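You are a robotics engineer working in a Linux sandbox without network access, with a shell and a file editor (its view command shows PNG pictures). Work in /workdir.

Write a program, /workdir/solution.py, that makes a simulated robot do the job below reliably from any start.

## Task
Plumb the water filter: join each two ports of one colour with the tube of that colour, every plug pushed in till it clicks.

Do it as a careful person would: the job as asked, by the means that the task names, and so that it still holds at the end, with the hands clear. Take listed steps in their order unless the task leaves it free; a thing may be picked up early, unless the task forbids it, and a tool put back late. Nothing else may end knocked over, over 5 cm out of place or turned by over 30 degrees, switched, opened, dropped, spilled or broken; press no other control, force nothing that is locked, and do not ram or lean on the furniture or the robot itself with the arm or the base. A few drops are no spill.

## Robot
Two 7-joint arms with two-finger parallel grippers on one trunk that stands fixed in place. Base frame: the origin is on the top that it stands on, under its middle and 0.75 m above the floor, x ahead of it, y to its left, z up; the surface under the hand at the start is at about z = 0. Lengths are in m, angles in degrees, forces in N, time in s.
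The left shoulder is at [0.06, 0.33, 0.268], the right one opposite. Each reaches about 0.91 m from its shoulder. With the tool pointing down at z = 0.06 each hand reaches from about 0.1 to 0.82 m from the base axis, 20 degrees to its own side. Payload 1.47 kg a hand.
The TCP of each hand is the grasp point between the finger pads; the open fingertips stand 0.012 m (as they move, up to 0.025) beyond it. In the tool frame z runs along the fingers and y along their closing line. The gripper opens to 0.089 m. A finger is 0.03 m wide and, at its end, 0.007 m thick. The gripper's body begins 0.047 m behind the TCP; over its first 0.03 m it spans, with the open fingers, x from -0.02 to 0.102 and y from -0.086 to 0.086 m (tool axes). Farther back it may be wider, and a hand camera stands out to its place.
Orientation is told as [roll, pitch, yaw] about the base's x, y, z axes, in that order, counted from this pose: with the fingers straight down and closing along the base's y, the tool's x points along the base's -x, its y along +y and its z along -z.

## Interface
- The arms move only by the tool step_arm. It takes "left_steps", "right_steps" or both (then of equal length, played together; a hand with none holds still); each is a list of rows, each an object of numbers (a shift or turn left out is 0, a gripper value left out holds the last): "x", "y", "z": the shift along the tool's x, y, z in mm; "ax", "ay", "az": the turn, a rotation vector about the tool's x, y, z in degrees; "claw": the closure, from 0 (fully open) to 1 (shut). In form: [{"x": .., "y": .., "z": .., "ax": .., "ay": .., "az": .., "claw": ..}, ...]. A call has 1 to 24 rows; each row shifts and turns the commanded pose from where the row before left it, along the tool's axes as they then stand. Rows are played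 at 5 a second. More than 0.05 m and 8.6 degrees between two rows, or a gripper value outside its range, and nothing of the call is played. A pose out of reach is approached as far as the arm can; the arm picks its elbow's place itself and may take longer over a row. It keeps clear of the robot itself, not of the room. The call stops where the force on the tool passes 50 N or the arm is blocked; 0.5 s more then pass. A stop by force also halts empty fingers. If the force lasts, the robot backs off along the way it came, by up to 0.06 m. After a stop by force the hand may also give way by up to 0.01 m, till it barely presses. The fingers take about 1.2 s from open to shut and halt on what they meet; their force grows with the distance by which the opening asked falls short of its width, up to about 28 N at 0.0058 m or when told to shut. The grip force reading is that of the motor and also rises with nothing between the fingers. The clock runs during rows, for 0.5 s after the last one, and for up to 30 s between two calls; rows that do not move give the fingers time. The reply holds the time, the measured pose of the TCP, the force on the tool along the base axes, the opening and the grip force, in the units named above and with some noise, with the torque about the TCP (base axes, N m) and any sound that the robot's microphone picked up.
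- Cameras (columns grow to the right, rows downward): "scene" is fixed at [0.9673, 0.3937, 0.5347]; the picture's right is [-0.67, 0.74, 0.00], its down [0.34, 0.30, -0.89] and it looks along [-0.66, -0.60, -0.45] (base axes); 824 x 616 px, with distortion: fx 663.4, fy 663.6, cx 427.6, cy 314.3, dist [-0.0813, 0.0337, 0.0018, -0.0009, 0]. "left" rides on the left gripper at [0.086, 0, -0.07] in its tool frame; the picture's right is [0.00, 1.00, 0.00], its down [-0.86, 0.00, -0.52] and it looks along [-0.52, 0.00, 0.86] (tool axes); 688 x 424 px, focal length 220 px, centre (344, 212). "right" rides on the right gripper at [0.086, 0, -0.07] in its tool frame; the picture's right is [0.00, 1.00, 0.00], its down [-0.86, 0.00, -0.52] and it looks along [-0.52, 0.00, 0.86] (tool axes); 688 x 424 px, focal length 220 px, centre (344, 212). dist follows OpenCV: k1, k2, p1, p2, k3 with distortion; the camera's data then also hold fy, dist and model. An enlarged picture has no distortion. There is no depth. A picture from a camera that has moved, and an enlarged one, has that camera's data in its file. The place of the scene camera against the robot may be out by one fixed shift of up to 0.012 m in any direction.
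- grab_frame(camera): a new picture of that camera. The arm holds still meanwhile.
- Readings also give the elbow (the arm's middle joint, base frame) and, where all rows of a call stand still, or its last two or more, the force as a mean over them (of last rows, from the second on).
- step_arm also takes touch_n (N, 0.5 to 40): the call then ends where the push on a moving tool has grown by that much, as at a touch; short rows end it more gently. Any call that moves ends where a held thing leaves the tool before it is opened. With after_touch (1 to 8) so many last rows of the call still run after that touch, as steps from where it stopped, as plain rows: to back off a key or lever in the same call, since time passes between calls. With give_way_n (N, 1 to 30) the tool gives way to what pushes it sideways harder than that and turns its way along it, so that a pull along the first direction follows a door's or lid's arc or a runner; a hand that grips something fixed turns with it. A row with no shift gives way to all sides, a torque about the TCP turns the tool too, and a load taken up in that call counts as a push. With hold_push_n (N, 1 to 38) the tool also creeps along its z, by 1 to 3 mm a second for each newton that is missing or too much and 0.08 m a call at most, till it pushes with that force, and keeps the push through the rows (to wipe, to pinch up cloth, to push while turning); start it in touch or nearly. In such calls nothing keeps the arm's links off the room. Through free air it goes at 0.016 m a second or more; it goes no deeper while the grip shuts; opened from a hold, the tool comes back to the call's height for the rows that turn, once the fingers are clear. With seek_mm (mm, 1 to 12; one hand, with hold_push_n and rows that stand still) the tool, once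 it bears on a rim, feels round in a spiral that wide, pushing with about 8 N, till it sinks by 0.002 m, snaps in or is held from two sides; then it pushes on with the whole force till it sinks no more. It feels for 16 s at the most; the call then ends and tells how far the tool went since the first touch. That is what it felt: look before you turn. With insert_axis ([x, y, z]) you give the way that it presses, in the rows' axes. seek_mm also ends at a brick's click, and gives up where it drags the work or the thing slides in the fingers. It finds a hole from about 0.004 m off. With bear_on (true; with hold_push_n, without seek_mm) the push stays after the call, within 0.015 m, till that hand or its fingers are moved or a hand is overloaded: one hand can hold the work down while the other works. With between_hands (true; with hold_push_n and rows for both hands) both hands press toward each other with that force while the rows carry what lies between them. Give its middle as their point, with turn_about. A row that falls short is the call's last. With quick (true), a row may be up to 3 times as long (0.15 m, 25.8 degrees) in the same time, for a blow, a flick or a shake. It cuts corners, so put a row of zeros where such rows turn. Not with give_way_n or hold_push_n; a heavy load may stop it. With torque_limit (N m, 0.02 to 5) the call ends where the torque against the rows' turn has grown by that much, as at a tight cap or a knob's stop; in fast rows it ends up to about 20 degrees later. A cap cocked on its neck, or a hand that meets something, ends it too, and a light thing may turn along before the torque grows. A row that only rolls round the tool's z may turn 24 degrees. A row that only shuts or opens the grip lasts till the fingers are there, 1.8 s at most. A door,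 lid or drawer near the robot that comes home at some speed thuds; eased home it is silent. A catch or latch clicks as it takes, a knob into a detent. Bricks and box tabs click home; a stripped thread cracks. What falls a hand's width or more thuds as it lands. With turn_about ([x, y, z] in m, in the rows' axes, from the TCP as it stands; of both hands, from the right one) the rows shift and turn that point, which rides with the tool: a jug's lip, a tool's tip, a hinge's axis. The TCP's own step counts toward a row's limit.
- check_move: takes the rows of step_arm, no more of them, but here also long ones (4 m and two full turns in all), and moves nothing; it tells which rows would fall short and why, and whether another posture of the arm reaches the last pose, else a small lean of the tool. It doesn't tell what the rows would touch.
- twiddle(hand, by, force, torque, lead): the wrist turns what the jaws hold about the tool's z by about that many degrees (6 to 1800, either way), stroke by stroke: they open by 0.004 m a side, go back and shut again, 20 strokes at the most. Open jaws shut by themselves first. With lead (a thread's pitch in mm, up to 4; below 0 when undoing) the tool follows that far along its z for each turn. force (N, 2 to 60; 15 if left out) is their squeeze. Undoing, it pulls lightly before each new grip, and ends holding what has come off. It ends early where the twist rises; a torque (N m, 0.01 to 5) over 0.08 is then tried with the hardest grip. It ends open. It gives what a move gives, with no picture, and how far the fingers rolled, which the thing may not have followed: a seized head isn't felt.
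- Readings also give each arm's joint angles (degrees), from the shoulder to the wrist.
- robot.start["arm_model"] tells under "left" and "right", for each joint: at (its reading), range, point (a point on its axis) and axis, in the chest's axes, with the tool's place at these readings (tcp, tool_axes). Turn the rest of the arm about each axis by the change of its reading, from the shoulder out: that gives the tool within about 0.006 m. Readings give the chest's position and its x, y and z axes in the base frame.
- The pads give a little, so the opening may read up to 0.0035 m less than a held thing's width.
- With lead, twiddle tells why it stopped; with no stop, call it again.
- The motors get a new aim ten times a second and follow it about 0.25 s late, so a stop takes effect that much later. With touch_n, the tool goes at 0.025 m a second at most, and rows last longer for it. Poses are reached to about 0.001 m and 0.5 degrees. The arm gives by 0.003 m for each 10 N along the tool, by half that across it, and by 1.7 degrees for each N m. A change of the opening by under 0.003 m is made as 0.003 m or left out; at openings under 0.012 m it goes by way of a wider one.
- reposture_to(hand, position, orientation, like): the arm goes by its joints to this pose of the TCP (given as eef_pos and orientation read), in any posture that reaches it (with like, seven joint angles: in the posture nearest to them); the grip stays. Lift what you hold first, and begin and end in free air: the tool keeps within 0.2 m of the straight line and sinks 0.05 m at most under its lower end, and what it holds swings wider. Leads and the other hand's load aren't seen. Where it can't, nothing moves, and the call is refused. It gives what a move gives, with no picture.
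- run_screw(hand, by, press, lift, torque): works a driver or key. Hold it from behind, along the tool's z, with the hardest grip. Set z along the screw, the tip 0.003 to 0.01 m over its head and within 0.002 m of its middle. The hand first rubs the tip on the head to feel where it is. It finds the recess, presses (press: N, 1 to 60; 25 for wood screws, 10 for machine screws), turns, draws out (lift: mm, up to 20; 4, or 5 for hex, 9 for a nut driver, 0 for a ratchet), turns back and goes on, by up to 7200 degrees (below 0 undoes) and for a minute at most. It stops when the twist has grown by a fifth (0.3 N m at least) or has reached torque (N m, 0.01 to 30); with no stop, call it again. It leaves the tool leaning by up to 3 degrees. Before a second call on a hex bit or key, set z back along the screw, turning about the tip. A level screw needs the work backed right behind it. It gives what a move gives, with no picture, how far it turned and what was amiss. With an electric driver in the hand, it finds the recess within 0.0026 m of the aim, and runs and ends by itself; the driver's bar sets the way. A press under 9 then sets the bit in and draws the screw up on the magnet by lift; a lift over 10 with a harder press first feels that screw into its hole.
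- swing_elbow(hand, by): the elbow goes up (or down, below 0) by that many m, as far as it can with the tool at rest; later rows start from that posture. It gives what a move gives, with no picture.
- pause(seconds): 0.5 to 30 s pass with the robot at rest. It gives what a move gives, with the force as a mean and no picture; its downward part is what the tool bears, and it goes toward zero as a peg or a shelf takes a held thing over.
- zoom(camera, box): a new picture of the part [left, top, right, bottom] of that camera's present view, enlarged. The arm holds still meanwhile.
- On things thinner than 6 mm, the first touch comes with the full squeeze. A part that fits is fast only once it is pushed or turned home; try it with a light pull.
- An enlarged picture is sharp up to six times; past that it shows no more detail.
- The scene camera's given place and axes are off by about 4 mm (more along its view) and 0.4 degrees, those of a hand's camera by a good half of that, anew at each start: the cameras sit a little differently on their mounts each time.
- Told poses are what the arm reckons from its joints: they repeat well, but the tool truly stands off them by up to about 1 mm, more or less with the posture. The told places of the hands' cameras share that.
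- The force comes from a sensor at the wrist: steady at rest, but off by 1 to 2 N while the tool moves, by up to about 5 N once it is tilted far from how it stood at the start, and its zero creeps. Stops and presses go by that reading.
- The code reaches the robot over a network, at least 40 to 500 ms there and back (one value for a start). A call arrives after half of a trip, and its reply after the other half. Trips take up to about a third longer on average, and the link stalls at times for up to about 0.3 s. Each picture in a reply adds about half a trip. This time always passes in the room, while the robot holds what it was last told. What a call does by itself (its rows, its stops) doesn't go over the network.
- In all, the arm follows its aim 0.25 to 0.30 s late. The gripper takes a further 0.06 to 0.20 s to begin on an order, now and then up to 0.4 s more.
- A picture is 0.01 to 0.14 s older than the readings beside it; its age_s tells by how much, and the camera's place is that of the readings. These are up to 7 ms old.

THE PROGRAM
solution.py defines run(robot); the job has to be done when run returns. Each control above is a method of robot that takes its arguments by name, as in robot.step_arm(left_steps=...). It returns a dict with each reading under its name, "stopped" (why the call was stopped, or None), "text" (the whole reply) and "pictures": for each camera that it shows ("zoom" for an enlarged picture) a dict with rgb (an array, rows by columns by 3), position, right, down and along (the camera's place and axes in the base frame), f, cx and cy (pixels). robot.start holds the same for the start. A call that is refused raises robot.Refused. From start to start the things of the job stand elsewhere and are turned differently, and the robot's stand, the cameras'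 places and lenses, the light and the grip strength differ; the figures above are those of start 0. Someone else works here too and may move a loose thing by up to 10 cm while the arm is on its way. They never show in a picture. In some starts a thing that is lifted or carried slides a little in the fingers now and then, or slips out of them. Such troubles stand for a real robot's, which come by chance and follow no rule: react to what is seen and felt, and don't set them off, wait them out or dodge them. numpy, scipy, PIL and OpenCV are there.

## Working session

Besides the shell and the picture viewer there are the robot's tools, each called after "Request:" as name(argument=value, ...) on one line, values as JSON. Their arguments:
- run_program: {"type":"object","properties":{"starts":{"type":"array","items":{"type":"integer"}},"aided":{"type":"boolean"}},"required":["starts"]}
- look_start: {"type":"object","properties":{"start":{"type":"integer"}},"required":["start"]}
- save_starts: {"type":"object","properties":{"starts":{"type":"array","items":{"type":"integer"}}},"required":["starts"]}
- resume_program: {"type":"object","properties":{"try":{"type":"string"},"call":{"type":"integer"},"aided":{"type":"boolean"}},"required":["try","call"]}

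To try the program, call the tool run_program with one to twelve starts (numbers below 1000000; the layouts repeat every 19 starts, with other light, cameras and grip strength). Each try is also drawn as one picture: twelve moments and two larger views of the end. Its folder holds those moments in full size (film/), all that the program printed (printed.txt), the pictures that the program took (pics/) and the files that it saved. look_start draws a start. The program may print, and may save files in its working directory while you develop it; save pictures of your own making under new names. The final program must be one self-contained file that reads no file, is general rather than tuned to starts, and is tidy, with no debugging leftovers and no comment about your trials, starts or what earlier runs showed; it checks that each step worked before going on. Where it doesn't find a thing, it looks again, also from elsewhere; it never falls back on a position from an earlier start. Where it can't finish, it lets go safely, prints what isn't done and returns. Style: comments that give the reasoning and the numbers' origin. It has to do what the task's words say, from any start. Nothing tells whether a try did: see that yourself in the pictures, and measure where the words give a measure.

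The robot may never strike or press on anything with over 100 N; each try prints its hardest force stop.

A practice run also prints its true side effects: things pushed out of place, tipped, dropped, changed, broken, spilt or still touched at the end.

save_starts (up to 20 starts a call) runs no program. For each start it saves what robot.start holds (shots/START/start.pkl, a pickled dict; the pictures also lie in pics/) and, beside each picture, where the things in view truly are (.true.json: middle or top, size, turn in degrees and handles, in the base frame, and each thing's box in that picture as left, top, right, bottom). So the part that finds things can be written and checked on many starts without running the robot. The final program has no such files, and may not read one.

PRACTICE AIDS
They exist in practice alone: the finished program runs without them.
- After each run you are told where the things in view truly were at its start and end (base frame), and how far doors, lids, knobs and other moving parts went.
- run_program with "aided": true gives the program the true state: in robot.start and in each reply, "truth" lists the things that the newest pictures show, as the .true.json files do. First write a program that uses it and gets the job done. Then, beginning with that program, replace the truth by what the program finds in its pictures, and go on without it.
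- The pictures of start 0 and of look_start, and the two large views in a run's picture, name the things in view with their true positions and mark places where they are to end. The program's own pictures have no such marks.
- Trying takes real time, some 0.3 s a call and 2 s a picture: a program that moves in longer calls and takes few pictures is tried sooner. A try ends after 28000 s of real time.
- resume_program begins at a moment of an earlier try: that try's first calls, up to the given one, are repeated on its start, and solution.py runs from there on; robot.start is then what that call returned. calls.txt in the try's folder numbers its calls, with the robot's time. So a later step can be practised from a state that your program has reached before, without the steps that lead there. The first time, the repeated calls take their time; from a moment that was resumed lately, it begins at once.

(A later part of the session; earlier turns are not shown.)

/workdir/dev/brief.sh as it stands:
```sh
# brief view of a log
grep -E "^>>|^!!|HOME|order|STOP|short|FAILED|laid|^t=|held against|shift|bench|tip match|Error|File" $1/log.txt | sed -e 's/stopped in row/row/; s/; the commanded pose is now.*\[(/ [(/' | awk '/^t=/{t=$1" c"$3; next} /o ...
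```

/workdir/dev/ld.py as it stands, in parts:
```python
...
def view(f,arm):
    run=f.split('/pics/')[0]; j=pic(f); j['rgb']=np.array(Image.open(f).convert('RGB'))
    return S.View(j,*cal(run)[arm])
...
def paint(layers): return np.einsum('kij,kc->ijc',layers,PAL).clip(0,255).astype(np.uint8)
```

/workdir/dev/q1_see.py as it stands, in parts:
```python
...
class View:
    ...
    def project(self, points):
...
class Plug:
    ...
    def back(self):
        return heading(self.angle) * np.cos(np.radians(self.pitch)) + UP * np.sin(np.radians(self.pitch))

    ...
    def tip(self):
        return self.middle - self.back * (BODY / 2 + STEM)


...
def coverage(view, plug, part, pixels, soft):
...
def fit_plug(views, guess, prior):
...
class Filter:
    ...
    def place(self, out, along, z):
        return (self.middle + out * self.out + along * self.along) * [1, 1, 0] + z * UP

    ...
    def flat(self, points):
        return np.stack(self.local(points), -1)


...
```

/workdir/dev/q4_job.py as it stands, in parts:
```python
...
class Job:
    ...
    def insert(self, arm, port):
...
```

```bash
cd /workdir; sh dev/brief.sh runs/016_start13 | head -14 | cut -c1-420; grep -n "slid" -B14 runs/016_start13/log.txt | cut -c1-200 | head -60; ls runs/016_start9/film | head -20
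```

```text
 bench [ 735. -465.] next table z 25.5;
t=53 c36 [ r5 g3 o0 y1 b10 p9 ] >> b d119 s79 a-18 q0.99 left cost 0.06 to [ 85.  444.8]; z 26.4;
t=104 c62 [ r5 g3 o0 y2 b10 p9 ] >> o d128 s-14 a62 q0.99 right cost 0.07 to [  85.  -425.2]; z 26.7;
t=155 c89 [ r8 g3 o0 y1 b10 p9 ] >> r d112 s-108 a7 q0.97 right cost -0.35 to 8; HOME 8 offset [-16.5  -0.1  -0.6];
t=226 c136 [ r5 g3 o0 y2 b10 p9 ] >> r d47 s45 a26 q0.98 left cost -0.35 to 5; HOME 5 offset [-14.    0.3   0.5];
t=275 c174 [ g3 o0 y2 b10 p9 ] >> o d78 s-428 a2 q0.98 right cost 0.05 to [  85.  -495.1]; z 26.8;
t=320 c200 [ g3 o4 y2 b10 p9 ] >> g d120 s-348 a6 q0.97 right cost -0.35 to 3; HOME 3 offset [-16.4  -0.   -0.5];
t=383 c244 [ g7 o4 y2 b10 p9 ] >> g d31 s-67 a-14 q0.98 right cost -0.09 to 7; tip match 95.2 [ 4.6 -1.2 -3.3]; z 34.2; !! the plug has slid in the fingers;
t=424 c272 [ g7 o4 y2 b10 p9 ] >> g d32 s-67 a-14 q0.97 right cost -0.12 to 7; tip match 96.0 [ 6.5 -2.  -4.4]; z 35.0; !! the plug has slid in the fingers;
t=464 c300 [ g7 o4 y2 b10 p9 ] >> g d32 s-67 a-9 q0.96 right cost -0.12 to 7; HOME 7 offset [-13.1  -0.6   1.8];
t=519 c340 [ o4 y1 b10 p9 ] >> o d77 s-497 a2 q0.99 right cost -0.36 to 4; HOME 4 offset [-14.6   0.2  -0.1];
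t=583 c383 [ o0 y2 b10 p9 ] >> o d49 s-190 a31 q0.96 right cost -0.21 to 0; z 27.7; !! the filter's top was not felt;
t=632 c410 [ o0 y1 b10 p9 ] >> o d48 s-190 a22 q0.96 right cost -0.28 to 0; z 27.9; !! the filter's top was not felt;
t=680 c437 [ o0 y1 b10 p9 ] >> o d49 s-190 a22 q0.95 right cost -0.32 to 0; z 26.3; !! the filter's top was not felt;
110-      orange 897 under  | o d76 s-497 a1 q0.98 c0.00 r0.0 +1 | o d84 s-566 a6 q0.99 c0.02 r0.0 -1
111-      yellow 1031 under  | y d102 s220 a6 q0.99 c0.00 r0.0 -1 | y d92 s280 a6 q0.97 c0.00 r0.0 +1
112-      green 630 under  | g d31 s-67 a-14 q0.98 c0.01 r0.6 +1
113-      blue 810 under  | b d78 s444 a1 q0.98 c0.00 r0.0 -1 | b d84 s512 a-9 q0.98 c0.00 r0.0 +1
114-      purple 787 under  | p d59 s386 a6 q0.98 c0.00 r0.0 +1 | p d63 s326 a6 q0.97 c0.00 r0.0 -1
115-   order g7 o4 y2 b10 p9
116->> g d31 s-67 a-14 q0.98 right cost -0.09 to 7
117-   close g d32 s-67 a-13 q0.96 z 9.0 pitch -12.7 seen [90.3 80. ] clutter 0.2
118-   down True [0.3 1.  3.2] z 28.8 [-0.1  0.   1. ]
119-   gap 13.6 held [-4.2  1.5 22.4] [-0.1  1.   1.6]
120-   filter [275.2  62.5  41.9] -1.4 [8] rms um 91 
121-   filter [275.3  62.1  41.8] -1.4 [7] rms um 124 
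122-   tip match 95.2 [ 4.6 -1.2 -3.3]
123-   laid z 34.2
124:!! the plug has slid in the fingers
--
127-      orange 901 under  | o d76 s-498 a1 q0.99 c0.00 r0.0 +1 | o d84 s-565 a6 q0.99 c0.03 r0.0 -1
128-      yellow 1039 under  | y d101 s220 a6 q0.99 c0.00 r0.0 -1 | y d91 s278 a6 q0.96 c0.02 r0.0 +1
129-      green 636 under  | g d32 s-67 a-14 q0.97 c0.00 r0.6 +1
130-      blue 809 under  | b d80 s445 a1 q0.98 c0.00 r0.0 -1 | b d84 s513 a-9 q0.99 c0.00 r0.0 +1
131-      purple 779 under  | p d59 s386 a6 q0.99 c0.00 r0.0 +1 | p d65 s326 a6 q0.96 c0.00 r0.0 -1
132-   order g7 o4 y2 b10 p9
133->> g d32 s-67 a-14 q0.97 right cost -0.12 to 7
134-   close g d34 s-68 a-10 q0.94 z 9.9 pitch -16.5 seen [88.6 68.7] clutter 0.0
135-   down True [0.8 0.2 2.8] z 28.8 [-0.3  0.1  1.4]
136-   gap 13.3 held [-4.7  0.4 21.6] [-0.3  0.5  0.9]
137-   filter [275.2  62.6  41.9] -1.5 [8] rms um 92 
138-   filter [275.1  62.3  41.6] -1.4 [7] rms um 178 
139-   tip match 96.0 [ 6.5 -2.  -4.4]
140-   laid z 35.0
141:!! the plug has slid in the fingers
00_0s.png
01_47s.png
02_102s.png
03_167s.png
04_269s.png
05_413s.png
06_671s.png
07_828s.png
08_1023s.png
09_1264s.png
10_1559s.png
11_1898s.png
```

View /workdir/runs/016_start9/film.png

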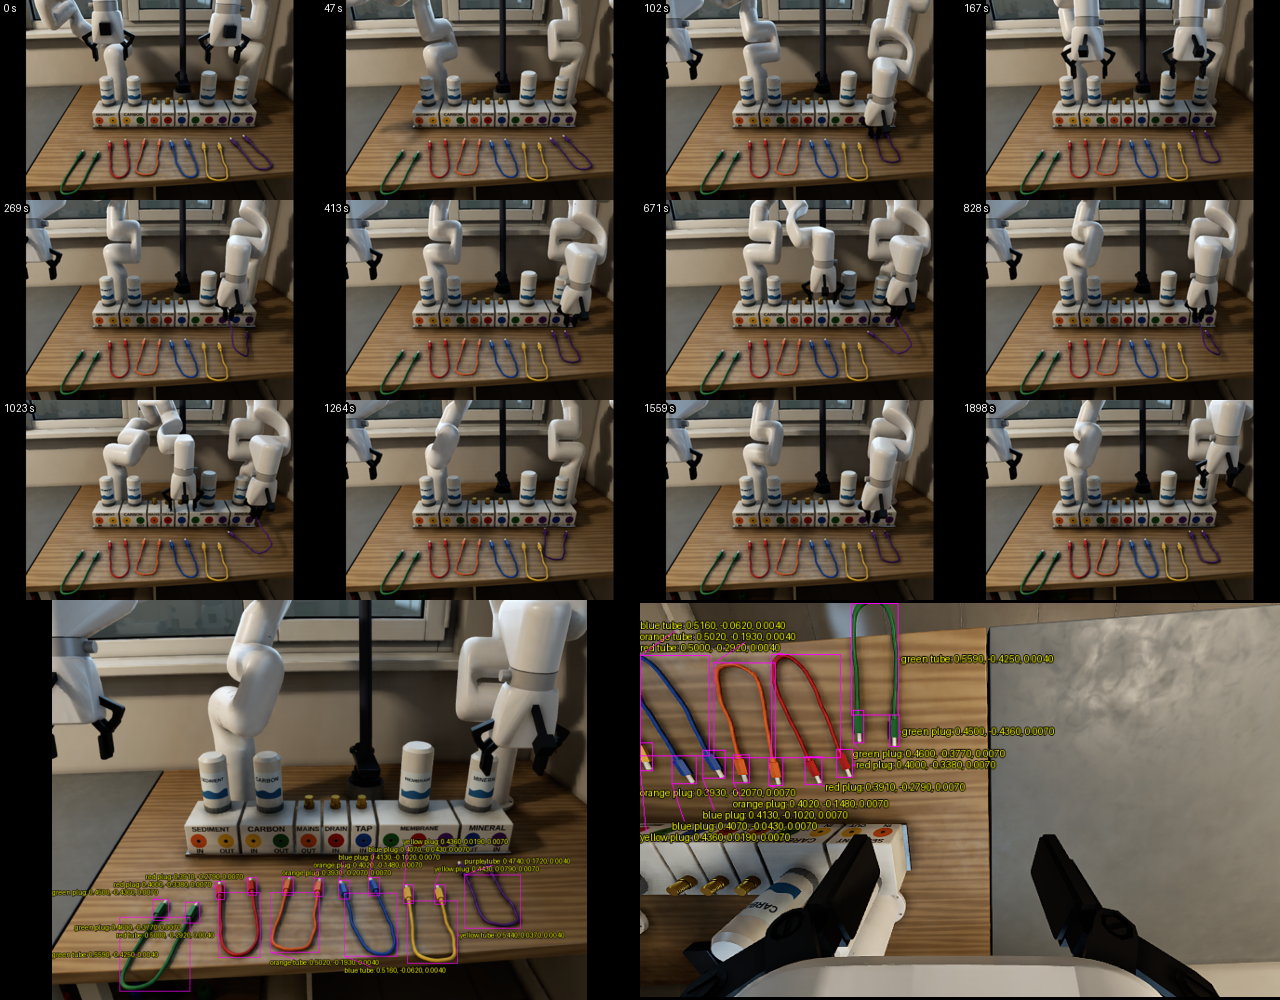

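```bash
cd /workdir; grep -E "landing|^>>|HOME|push|in hand|close|gap" runs/016_start13/log.txt | cut -c1-230 | sed -n 7,60p; echo; for s in 5 11 3 10; do grep -E "^>>" runs/015_start$s/log.txt | cut -c1-60 | tr '\n' ';'; echo; done
```

```text
>> r d112 s-108 a7 q0.97 right cost -0.35 to 8
   close r d113 s-107 a9 q0.97 z 6.4 pitch -0.4 seen [98.1 76. ] clutter 0.0
   gap 15.0 held [-4.5  0.  20.7] [-0.1  0.3  0.4]
   landing 60.0 45.0 crowd 2.0
   in hand [-6.1  2.1 19.8] tip moved [-1.6 -2.1  1.1] match 94 gap 15.0
   push 1.0:-0 2.5:1 4.2:2 4.8:3 5.7:5 6.3:6 9.6:4 9.8:6 10.4:7 10.9:10 11.0:10 11.7:13 12.3:15 12.5:16 16.6:14* side [14.2 -1.2  1. ]
   HOME 8 [ 3.2  2.6 -2.3] offset [-16.5  -0.1  -0.6]
>> r d47 s45 a26 q0.98 left cost -0.35 to 5
   close r d48 s46 a26 q0.96 z 6.9 pitch -0.4 seen [95.6 89.3] clutter 0.5
   gap 13.9 held [-4.9 -0.8 20.1] [ 0.3 -0.3  0.5]
   in hand [-4.5 -0.3 20.3] tip moved [ 0.4  0.3 -0.3] match 93 gap 13.9
   push 0.4:0 1.6:2 2.4:3 3.8:5 7.0:3 7.9:6 8.3:8 9.0:11 10.0:14 14.0:10* side [10.2  1.1  1.6]
   HOME 5 [ 4.3 -3.5 -1.6] offset [-14.    0.3   0.5]
>> o d78 s-428 a2 q0.98 right cost 0.05 to [  85.  -495.1]
   close o d79 s-427 a2 q0.97 z 7.9 pitch -0.3 seen [98.2 85.2] clutter 0.0
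   gap 15.0 held [-5.4  0.  19. ] [-0.2  0.7  0.3]
>> g d120 s-348 a6 q0.97 right cost -0.35 to 3
   close g d118 s-349 a8 q0.96 z 6.5 pitch -0.3 seen [96.7 83.6] clutter 0.0
   gap 15.0 held [-5.2  0.2 20.7] [-0.2  0.6  0.8]
   landing 60.0 -75.0 crowd 1.0
   in hand [-6.6  2.  19.8] tip moved [-1.4 -1.9  1. ] match 92 gap 15.0
   push 0.2:0 1.8:1 1.8:4 1.8:9 3.0:11 8.8:4 9.6:4 10.3:7 11.2:10 11.7:12 12.4:15 16.4:11* side [10.8 -0.9 -0.7]
   HOME 3 [ 2.   0.3 -2.2] offset [-16.4  -0.   -0.5]
>> g d31 s-67 a-14 q0.98 right cost -0.09 to 7
   close g d32 s-67 a-13 q0.96 z 9.0 pitch -12.7 seen [90.3 80. ] clutter 0.2
   gap 13.6 held [-4.2  1.5 22.4] [-0.1  1.   1.6]
>> g d32 s-67 a-14 q0.97 right cost -0.12 to 7
   close g d34 s-68 a-10 q0.94 z 9.9 pitch -16.5 seen [88.6 68.7] clutter 0.0
   gap 13.3 held [-4.7  0.4 21.6] [-0.3  0.5  0.9]
>> g d32 s-67 a-9 q0.96 right cost -0.12 to 7
   close g d34 s-68 a-11 q0.91 z 9.3 pitch 1.5 seen [88.8 93.4] clutter 0.0
   gap 14.3 held [-5.  -0.7 18.1] [-0.2  0.2  0.4]
   in hand [-5.3  2.4 18. ] tip moved [-0.3 -2.4  0.2] match 94 gap 14.3
   push -0.7:2 1.3:3 2.3:5 3.0:6 6.0:4 6.2:6 7.1:8 7.4:9 8.0:12 8.3:13 9.1:16 13.2:14* side [14.2 -1.1  0.3]
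   HOME 7 [ 3.3  2.9 -0.4] offset [-13.1  -0.6   1.8]
>> o d77 s-497 a2 q0.99 right cost -0.36 to 4
   close o d77 s-498 a2 q0.98 z 6.9 pitch -0.9 seen [97.9 84.2] clutter 0.2
   gap 15.0 held [-5.4 -0.8 20.5] [-0.2  0.5  0.6]
   landing 60.0 -187.0 crowd 2.0
   in hand [-5.6  2.  20.3] tip moved [-0.3 -2.   0.2] match 94 gap 15.0
   push -0.7:2 -0.6:5 -0.6:9 0.9:11 7.4:3 8.2:5 8.8:8 9.1:10 10.0:13 10.4:15 14.6:12* side [11.5 -1.  -0.5]
   HOME 4 [ 4.4  1.8 -6.4] offset [-14.6   0.2  -0.1]
>> o d49 s-190 a31 q0.96 right cost -0.21 to 0
   close o d50 s-191 a28 q0.95 z 7.4 pitch -1.8 seen [95.6 87. ] clutter 0.9
   gap 13.3 held [-4.  -0.2 20.3] [-0.4  0.1  0.1]
>> o d48 s-190 a22 q0.96 right cost -0.28 to 0
   close o d51 s-189 a22 q0.97 z 9.1 pitch -0.6 seen [95.1 87.3] clutter 0.0
   gap 13.3 held [-4.4 -0.6 17.8] [-0.2  0.1  0.7]
>> o d49 s-190 a22 q0.95 right cost -0.32 to 0
   close o d49 s-190 a21 q0.96 z 8.4 pitch -0.9 seen [95.  86.4] clutter 0.1
   gap 13.3 held [-4.9  0.7 18.7] [-0.2  0.4  0.1]
>> o d44 s-191 a17 q0.95 right cost -0.31 to 0
   close o d47 s-190 a19 q0.94 z 7.7 pitch -0.5 seen [94.8 87.9] clutter 0.0
   gap 12.9 held [-5.2 -0.6 19.2] [-0.2  0.2  0.1]

>> r d97 s-162 a10 q0.97 left cost 0.09 to [ 85. 495.];>> g d105 s-281 a-10 q0.99 right cost 0.91 to [ 60. -35.];>> o d115 s19 a20 q0.98 left cost -0.42 to 4;>> o d132 s-39 a15 q0.99 right cost -0.22 to 0;>> tug o d226 s56 a12 q0.77 left;>> g d54 s-31 a5 q0.99 left cost 0.09 to [ 85. 605.];>> o d159 s-34 a10 q0.98 right cost -0.94 to 0;>> o d56 s-203 a-30 q0.97 right cost -0.96 to 4;>> y d82 s263 a10 q0.98 left cost 0.05 to [ 85. -55.];>> b d67 s104 a-0 q0.96 left cost -0.96 to 6;>> b d56 s144 a-35 q0.95 left cost -0.96 to 10;>> p d128 s347 a30 q0.98 left cost -0.95 to 9;>> p d53 s313 a-30 q0.97 left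 cost -0.91 to 11;>> y d76 s-57 a-0 q0.98 right cost -0.95 to 2;>> y d59 s-316 a30 q0.97 right cost -0.54 to 1;>> y d56 s-327 a33 q0.99 right cost -0.92 to 1;>> y d55 s-327 a33 q0.99 right cost -0.20 to 1;>> tug y d108 s-293 a33 q0.88 right;>> tug y d108 s-292 a33 q0.87 right;>> tug y d136 s-270 a18 q0.80 right;>> y d29 s-266 a3 q0.94 right cost -0.86 to 1;>> g d94 s561 a-2 q0.96 left cost -0.90 to 3;>> g d56 s-27 a-31 q0.98 left cost -0.95 to 7;>> r d91 s454 a-2 q0.98 left cost -0.94 to 5;>> r d67 s114 a-47 q0.97 left cost -0.87 to 8;
>> r d144 s-164 a-33 q0.96 right cost 1.17 to [ 60. 155.];>> o d148 s-41 a-13 q0.98 right cost -0.95 to 0;>> o d56 s-206 a-33 q0.98 right cost -0.95 to 4;>> r d52 s154 a-3 q0.98 left cost 0.07 to [ 85. 445.];>> y d128 s219 a7 q0.98 right cost -0.93 to 2;>> tug y d141 s-264 a25 q0.80 right;>> y d57 s-318 a32 q0.84 right cost -0.67 to 1;>> tug y d103 s-301 a39 q0.91 right;>> y d87 s-351 a52 q0.96 right cost -0.96 to 1;>> b d55 s52 a-8 q0.99 right cost -0.95 to 6;>> b d55 s143 a-33 q0.98 left cost -0.95 to 10;>> p d100 s347 a-23 q0.97 left cost -0.95 to 9;>> p d56 s315 a-33 q0.96 left cost -0.96 to 11;>> g d312 s-287 a122 q1.00 right cost -0.94 to 3;>> g d55 s-31 a-33 q0.97 right cost -0.95 to 7;>> r d90 s527 a-13 q0.98 left cost -0.95 to 8;>> tug r d120 s34 a39 q0.85 right;>> r d100 s-26 a62 q0.98 right cost -0.91 to 5;
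>> r d76 s-129 a14 q0.97 left cost 0.09 to [ 85. 455.];>> g d180 s-196 a14 q0.97 right cost 1.41 to [60. 55.];>> o d77 s-72 a-11 q0.99 right cost -0.95 to 0;>> o d58 s-208 a-31 q0.99 right cost -0.96 to 4;>> b d51 s143 a-1 q0.99 left cost 0.08 to [ 85. 645.];>> g d59 s-17 a-1 q0.98 right cost -0.93 to 3;>> g d56 s-30 a-31 q0.97 right cost -0.95 to 7;>> y d93 s194 a-16 q0.98 left cost 0.05 to [  60. -175.];>> b d90 s574 a9 q0.99 left cost -0.88 to 6;>> b d111 s586 a-36 q0.97 left cost -0.95 to 6;>> b d50 s138 a-31 q0.98 left cost -0.95 to 10;>> p d106 s364 a-26 q0.97 left cost -0.96 to 9;>> p d58 s315 a-31 q0.98 left cost -0.93 to 11;>> p d29 s281 a-11 q0.98 left cost -0.95 to 11;>> p d29 s281 a-11 q0.98 left cost -0.21 to 11;>> tug p d79 s269 a-16 q0.89 left;>> tug p d71 s280 a-16 q0.91 left;>> tug p d77 s275 a-16 q0.90 left;>> p d80 s336 a-41 q0.99 left cost -0.95 to 11;>> y d59 s-78 a-16 q0.97 right cost -0.19 to 2;>> y d53 s-177 a-1 q0.98 right cost 0.05 to [  85. -345.];>> y d112 s-286 a-11 q0.99 right cost -0.89 to 2;>> y d59 s-320 a34 q0.99 right cost -0.80 to 1;>> y d58 s-322 a34 q0.98 right cost -0.01 to 1;>> tug y d91 s-300 a29 q0.92 right;>> y d90 s-338 a49 q0.99 right cost -0.96 to 1;>> r d89 s526 a-6 q0.99 left cost -0.87 to 8;>> r d69 s-8 a49 q0.98 right cost -0.95 to 5;
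>> p d171 s278 a24 q0.99 left cost -0.95 to 9;>> p d58 s316 a-31 q0.99 left cost -0.96 to 11;>> r d185 s-130 a-21 q0.95 left cost 0.09 to [ 85. 405.];>> g d48 s-340 a-11 q0.98 right cost 0.30 to [ 85. 125.];>> o d82 s-89 a4 q0.99 right cost -0.96 to 0;>> o d55 s-206 a-31 q0.99 right cost -0.95 to 4;>> y d46 s47 a4 q0.95 right cost -0.06 to 2;>> y d53 s68 a-36 q0.94 right cost 1.02 to [  85. -205.];>> tug y d123 s53 a6 q0.86 right;>> y d48 s22 a14 q0.99 right cost -0.95 to 2;>> y d61 s-316 a34 q0.96 right cost -0.78 to 1;>> tug y d103 s-283 a29 q0.87 right;>> tug y d107 s-281 a29 q0.86 right;>> y d60 s-324 a34 q0.96 right cost -0.26 to 1;>> tug y d90 s-300 a36 q0.93 right;>> tug y d94 s-301 a36 q0.92 right;>> tug y d99 s-299 a36 q0.91 right;>> y d118 s-347 a64 q0.98 right cost -0.95 to 1;>> g d78 s126 a-1 q0.98 left cost 0.06 to [  60. -165.];>> b d112 s82 a-1 q0.98 left cost -0.95 to 10;>> b d54 s148 a34 q0.98 left cost -0.95 to 6;>> g d49 s-164 a-1 q0.98 right cost -0.96 to 3;>> g d51 s-33 a-31 q0.99 right cost -0.95 to 7;>> r d79 s404 a4 q0.97 left cost -0.96 to 8;>> tug r d81 s26 a44 q0.90 right;>> r d73 s-0 a54 q0.97 right cost -0.89 to 5;
```

```bash
cd /workdir; ls runs/016_start13/pics | grep -v json | awk -F_ '$1>=244 && $1<=325' | tr '\n' ' '; cat dev/ld.py | head -40; cat dev/mont.py
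```

```text
255_right.png 257_right.png 258_zoom.png 280_zoom.png 281_zoom.png 283_zoom.png 284_zoom.png 288_zoom.png 291_zoom.png 297_right.png 299_right.png 300_zoom.png 310_zoom.png 311_zoom.png 313_zoom.png 314_zoom.png 318_zoom.png 320_zoom.png import sys,json,re,glob
sys.path.insert(0,'/workdir')
import numpy as np, cv2
from PIL import Image
import solution as S
def cal(run):
    out={}
    for l in open(run+'/log.txt'):
        m=re.match(r'(left|right) fix (\[.*?\]) bal (\[.*?\])',l)
        if m: out[m[1]]=(np.array(json.loads(m[2])),np.array(json.loads(m[3]),np.float32))
    return out
def pic(f):
    j=json.load(open(f.replace('.png','.json')))
    return j
def view(f,arm):
    run=f.split('/pics/')[0]; j=pic(f); j['rgb']=np.array(Image.open(f).convert('RGB'))
    return S.View(j,*cal(run)[arm])
PAL=np.array([(255,0,0),(255,140,0),(255,255,0),(0,200,0),(0,80,255),(200,0,255),(255,255,255)],float)
def paint(layers): return np.einsum('kij,kc->ijc',layers,PAL).clip(0,255).astype(np.uint8)
import sys
from PIL import Image, ImageDraw
out=sys.argv[1]; cols=int(sys.argv[2]); sc=float(sys.argv[3]); fs=sys.argv[4:]
ims=[Image.open(f).convert('RGB') for f in fs]
ims=[i.resize((int(i.width*sc),int(i.height*sc)),Image.LANCZOS) for i in ims]
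w=max(i.width for i in ims);h=max(i.height for i in ims)
W=Image.new('RGB',(w*cols,h*((len(ims)+cols-1)//cols)))
for k,i in enumerate(ims):
    ImageDraw.Draw(i).text((3,3),fs[k].split('/')[-1],fill=(255,255,0))
    W.paste(i,(w*(k%cols),h*(k//cols)))
W.save(out)
```

```bash
cd /workdir; ls runs/016_start13/pics | grep -v json | awk -F_ '$1>=255 && $1<=375' | tr '\n' ' '; P=runs/016_start13/pics; python3 dev/mont.py /tmp/m113.png 3 0.65 $P/288_zoom.png $P/291_zoom.png $P/300_zoom.png $P/318_zoom.png $P/320_zoom.png $(ls $P/*zoom.png | awk -F'[/_]' '$5>320' | head -1)
```

```text
255_right.png 257_right.png 258_zoom.png 280_zoom.png 281_zoom.png 283_zoom.png 284_zoom.png 288_zoom.png 291_zoom.png 297_right.png 299_right.png 300_zoom.png 310_zoom.png 311_zoom.png 313_zoom.png 314_zoom.png 318_zoom.png 320_zoom.png 327_right.png 329_right.png 330_zoom.png 340_zoom.png 341_zoom.png 343_zoom.png 344_zoom.png 348_zoom.png 350_zoom.png 356_right.png 359_right.png 360_zoom.png 
```

View /tmp/m113.png

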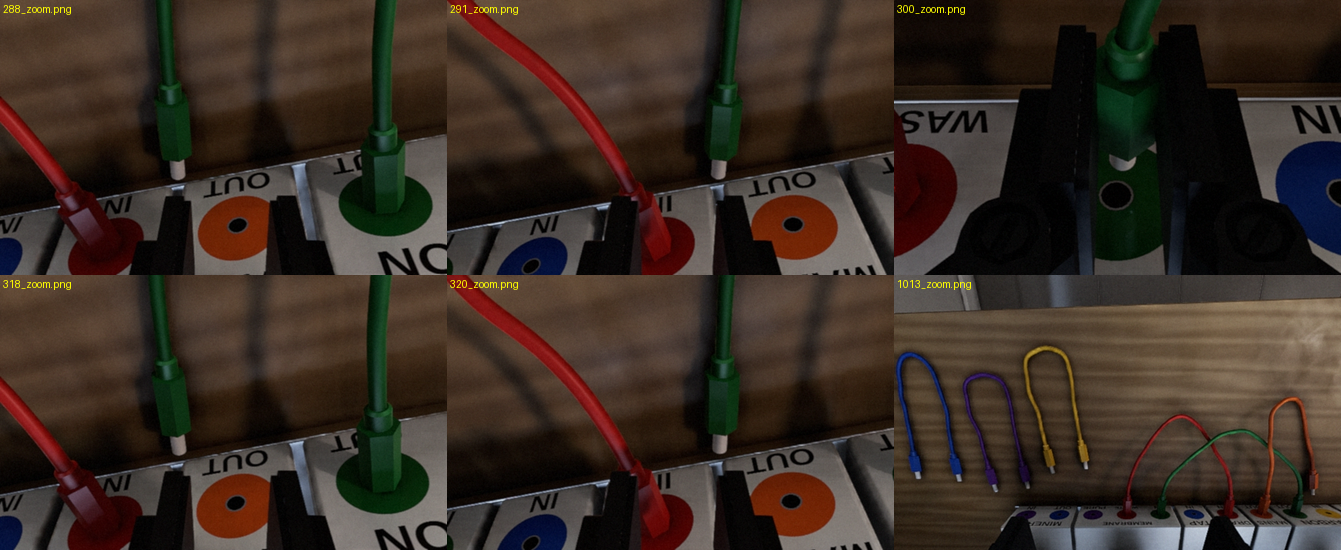

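```bash
cd /workdir; cat > dev/t8.py <<'E'
import sys; sys.path.insert(0,'/workdir/dev')
from ld import *
np.set_printoptions(precision=1,suppress=True)
P='runs/016_start13/pics/'
unit=S.Filter(0.2753,0.0622,-1.4,0.0417)
rows=[]
for pair,(d,s,a) in (((288,291),(32,-67,-13)),((318,320),(34,-68,-10)),((348,350),(34,-68,-11))):
    views=[view(P+f'{n}_zoom.png','right') for n in pair]
    def prior(p):
        lowest = min(p.tip[2] - S.STEM_R, p.middle[2] - S.BODY / 2 * abs(p.back[2]) - S.BODY_R + 0.001)
        return [p.pitch / 15, min(lowest, 0) / 0.0003]
    for z in (0.0068,0.0128):
        g=S.Plug(3,unit.place(d/1000,s/1000,z),a+unit.angle)
        f=S.fit_plug(views,g,prior)
        print(pair,z,unit.flat(f.middle)*1000,f.middle[2]*1000,f.angle,f.pitch,f.seen)
    row=[]
    for v in views:
        im=np.ascontiguousarray(np.clip(v.rgb.astype(float)*2,0,255).astype(np.uint8)); lab=paint(v.labels).copy()
        yy,xx=np.mgrid[:im.shape[0],:im.shape[1]]; px=np.c_[xx.ravel(),yy.ravel()].astype(float)
        for part in S.PARTS:
            c=S.coverage(v,f,part,px,1).reshape(im.shape[:2])
            e=(c>0.05)&(c<0.95); im[e]=(0,255,255); lab[e]=(255,0,255)
        c=np.rint(v.project(f.middle)).astype(int)
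        row+= [x[max(c[1]-150,0):max(c[1]-150,0)+300,c[0]-100:c[0]+100] for x in (im,lab)]
    rows.append(np.hstack(row))
Image.fromarray(np.vstack(rows)).resize((1200,1350)).save('/tmp/m114.png')
E
python3 dev/t8.py
```

```text
(288, 291) 0.0068 [ 32.6 -66.8] 9.000523829131176 -14.806136908818898 -12.611521563979855 [0.9 0.8]
(288, 291) 0.0128 [ 32.9 -67. ] 9.777526351170014 -14.011961390037133 -16.175163977984724 [0.9 0.8]
(318, 320) 0.0068 [ 34.  -67.3] 9.144137503680426 -12.663273132066944 0.3670704242219925 [0.9 0.9]
(318, 320) 0.0128 [ 34.8 -67.7] 10.04215729914565 -11.282155380985387 -17.227688760591384 [0.9 0.7]
(348, 350) 0.0068 [ 34.6 -67.6] 9.323921611118447 -12.322124991839043 1.6517163693398975 [0.9 0.9]
(348, 350) 0.0128 [ 35.  -67.8] 9.66666830505526 -12.02115805768452 -15.339374131372299 [0.9 0.7]
```

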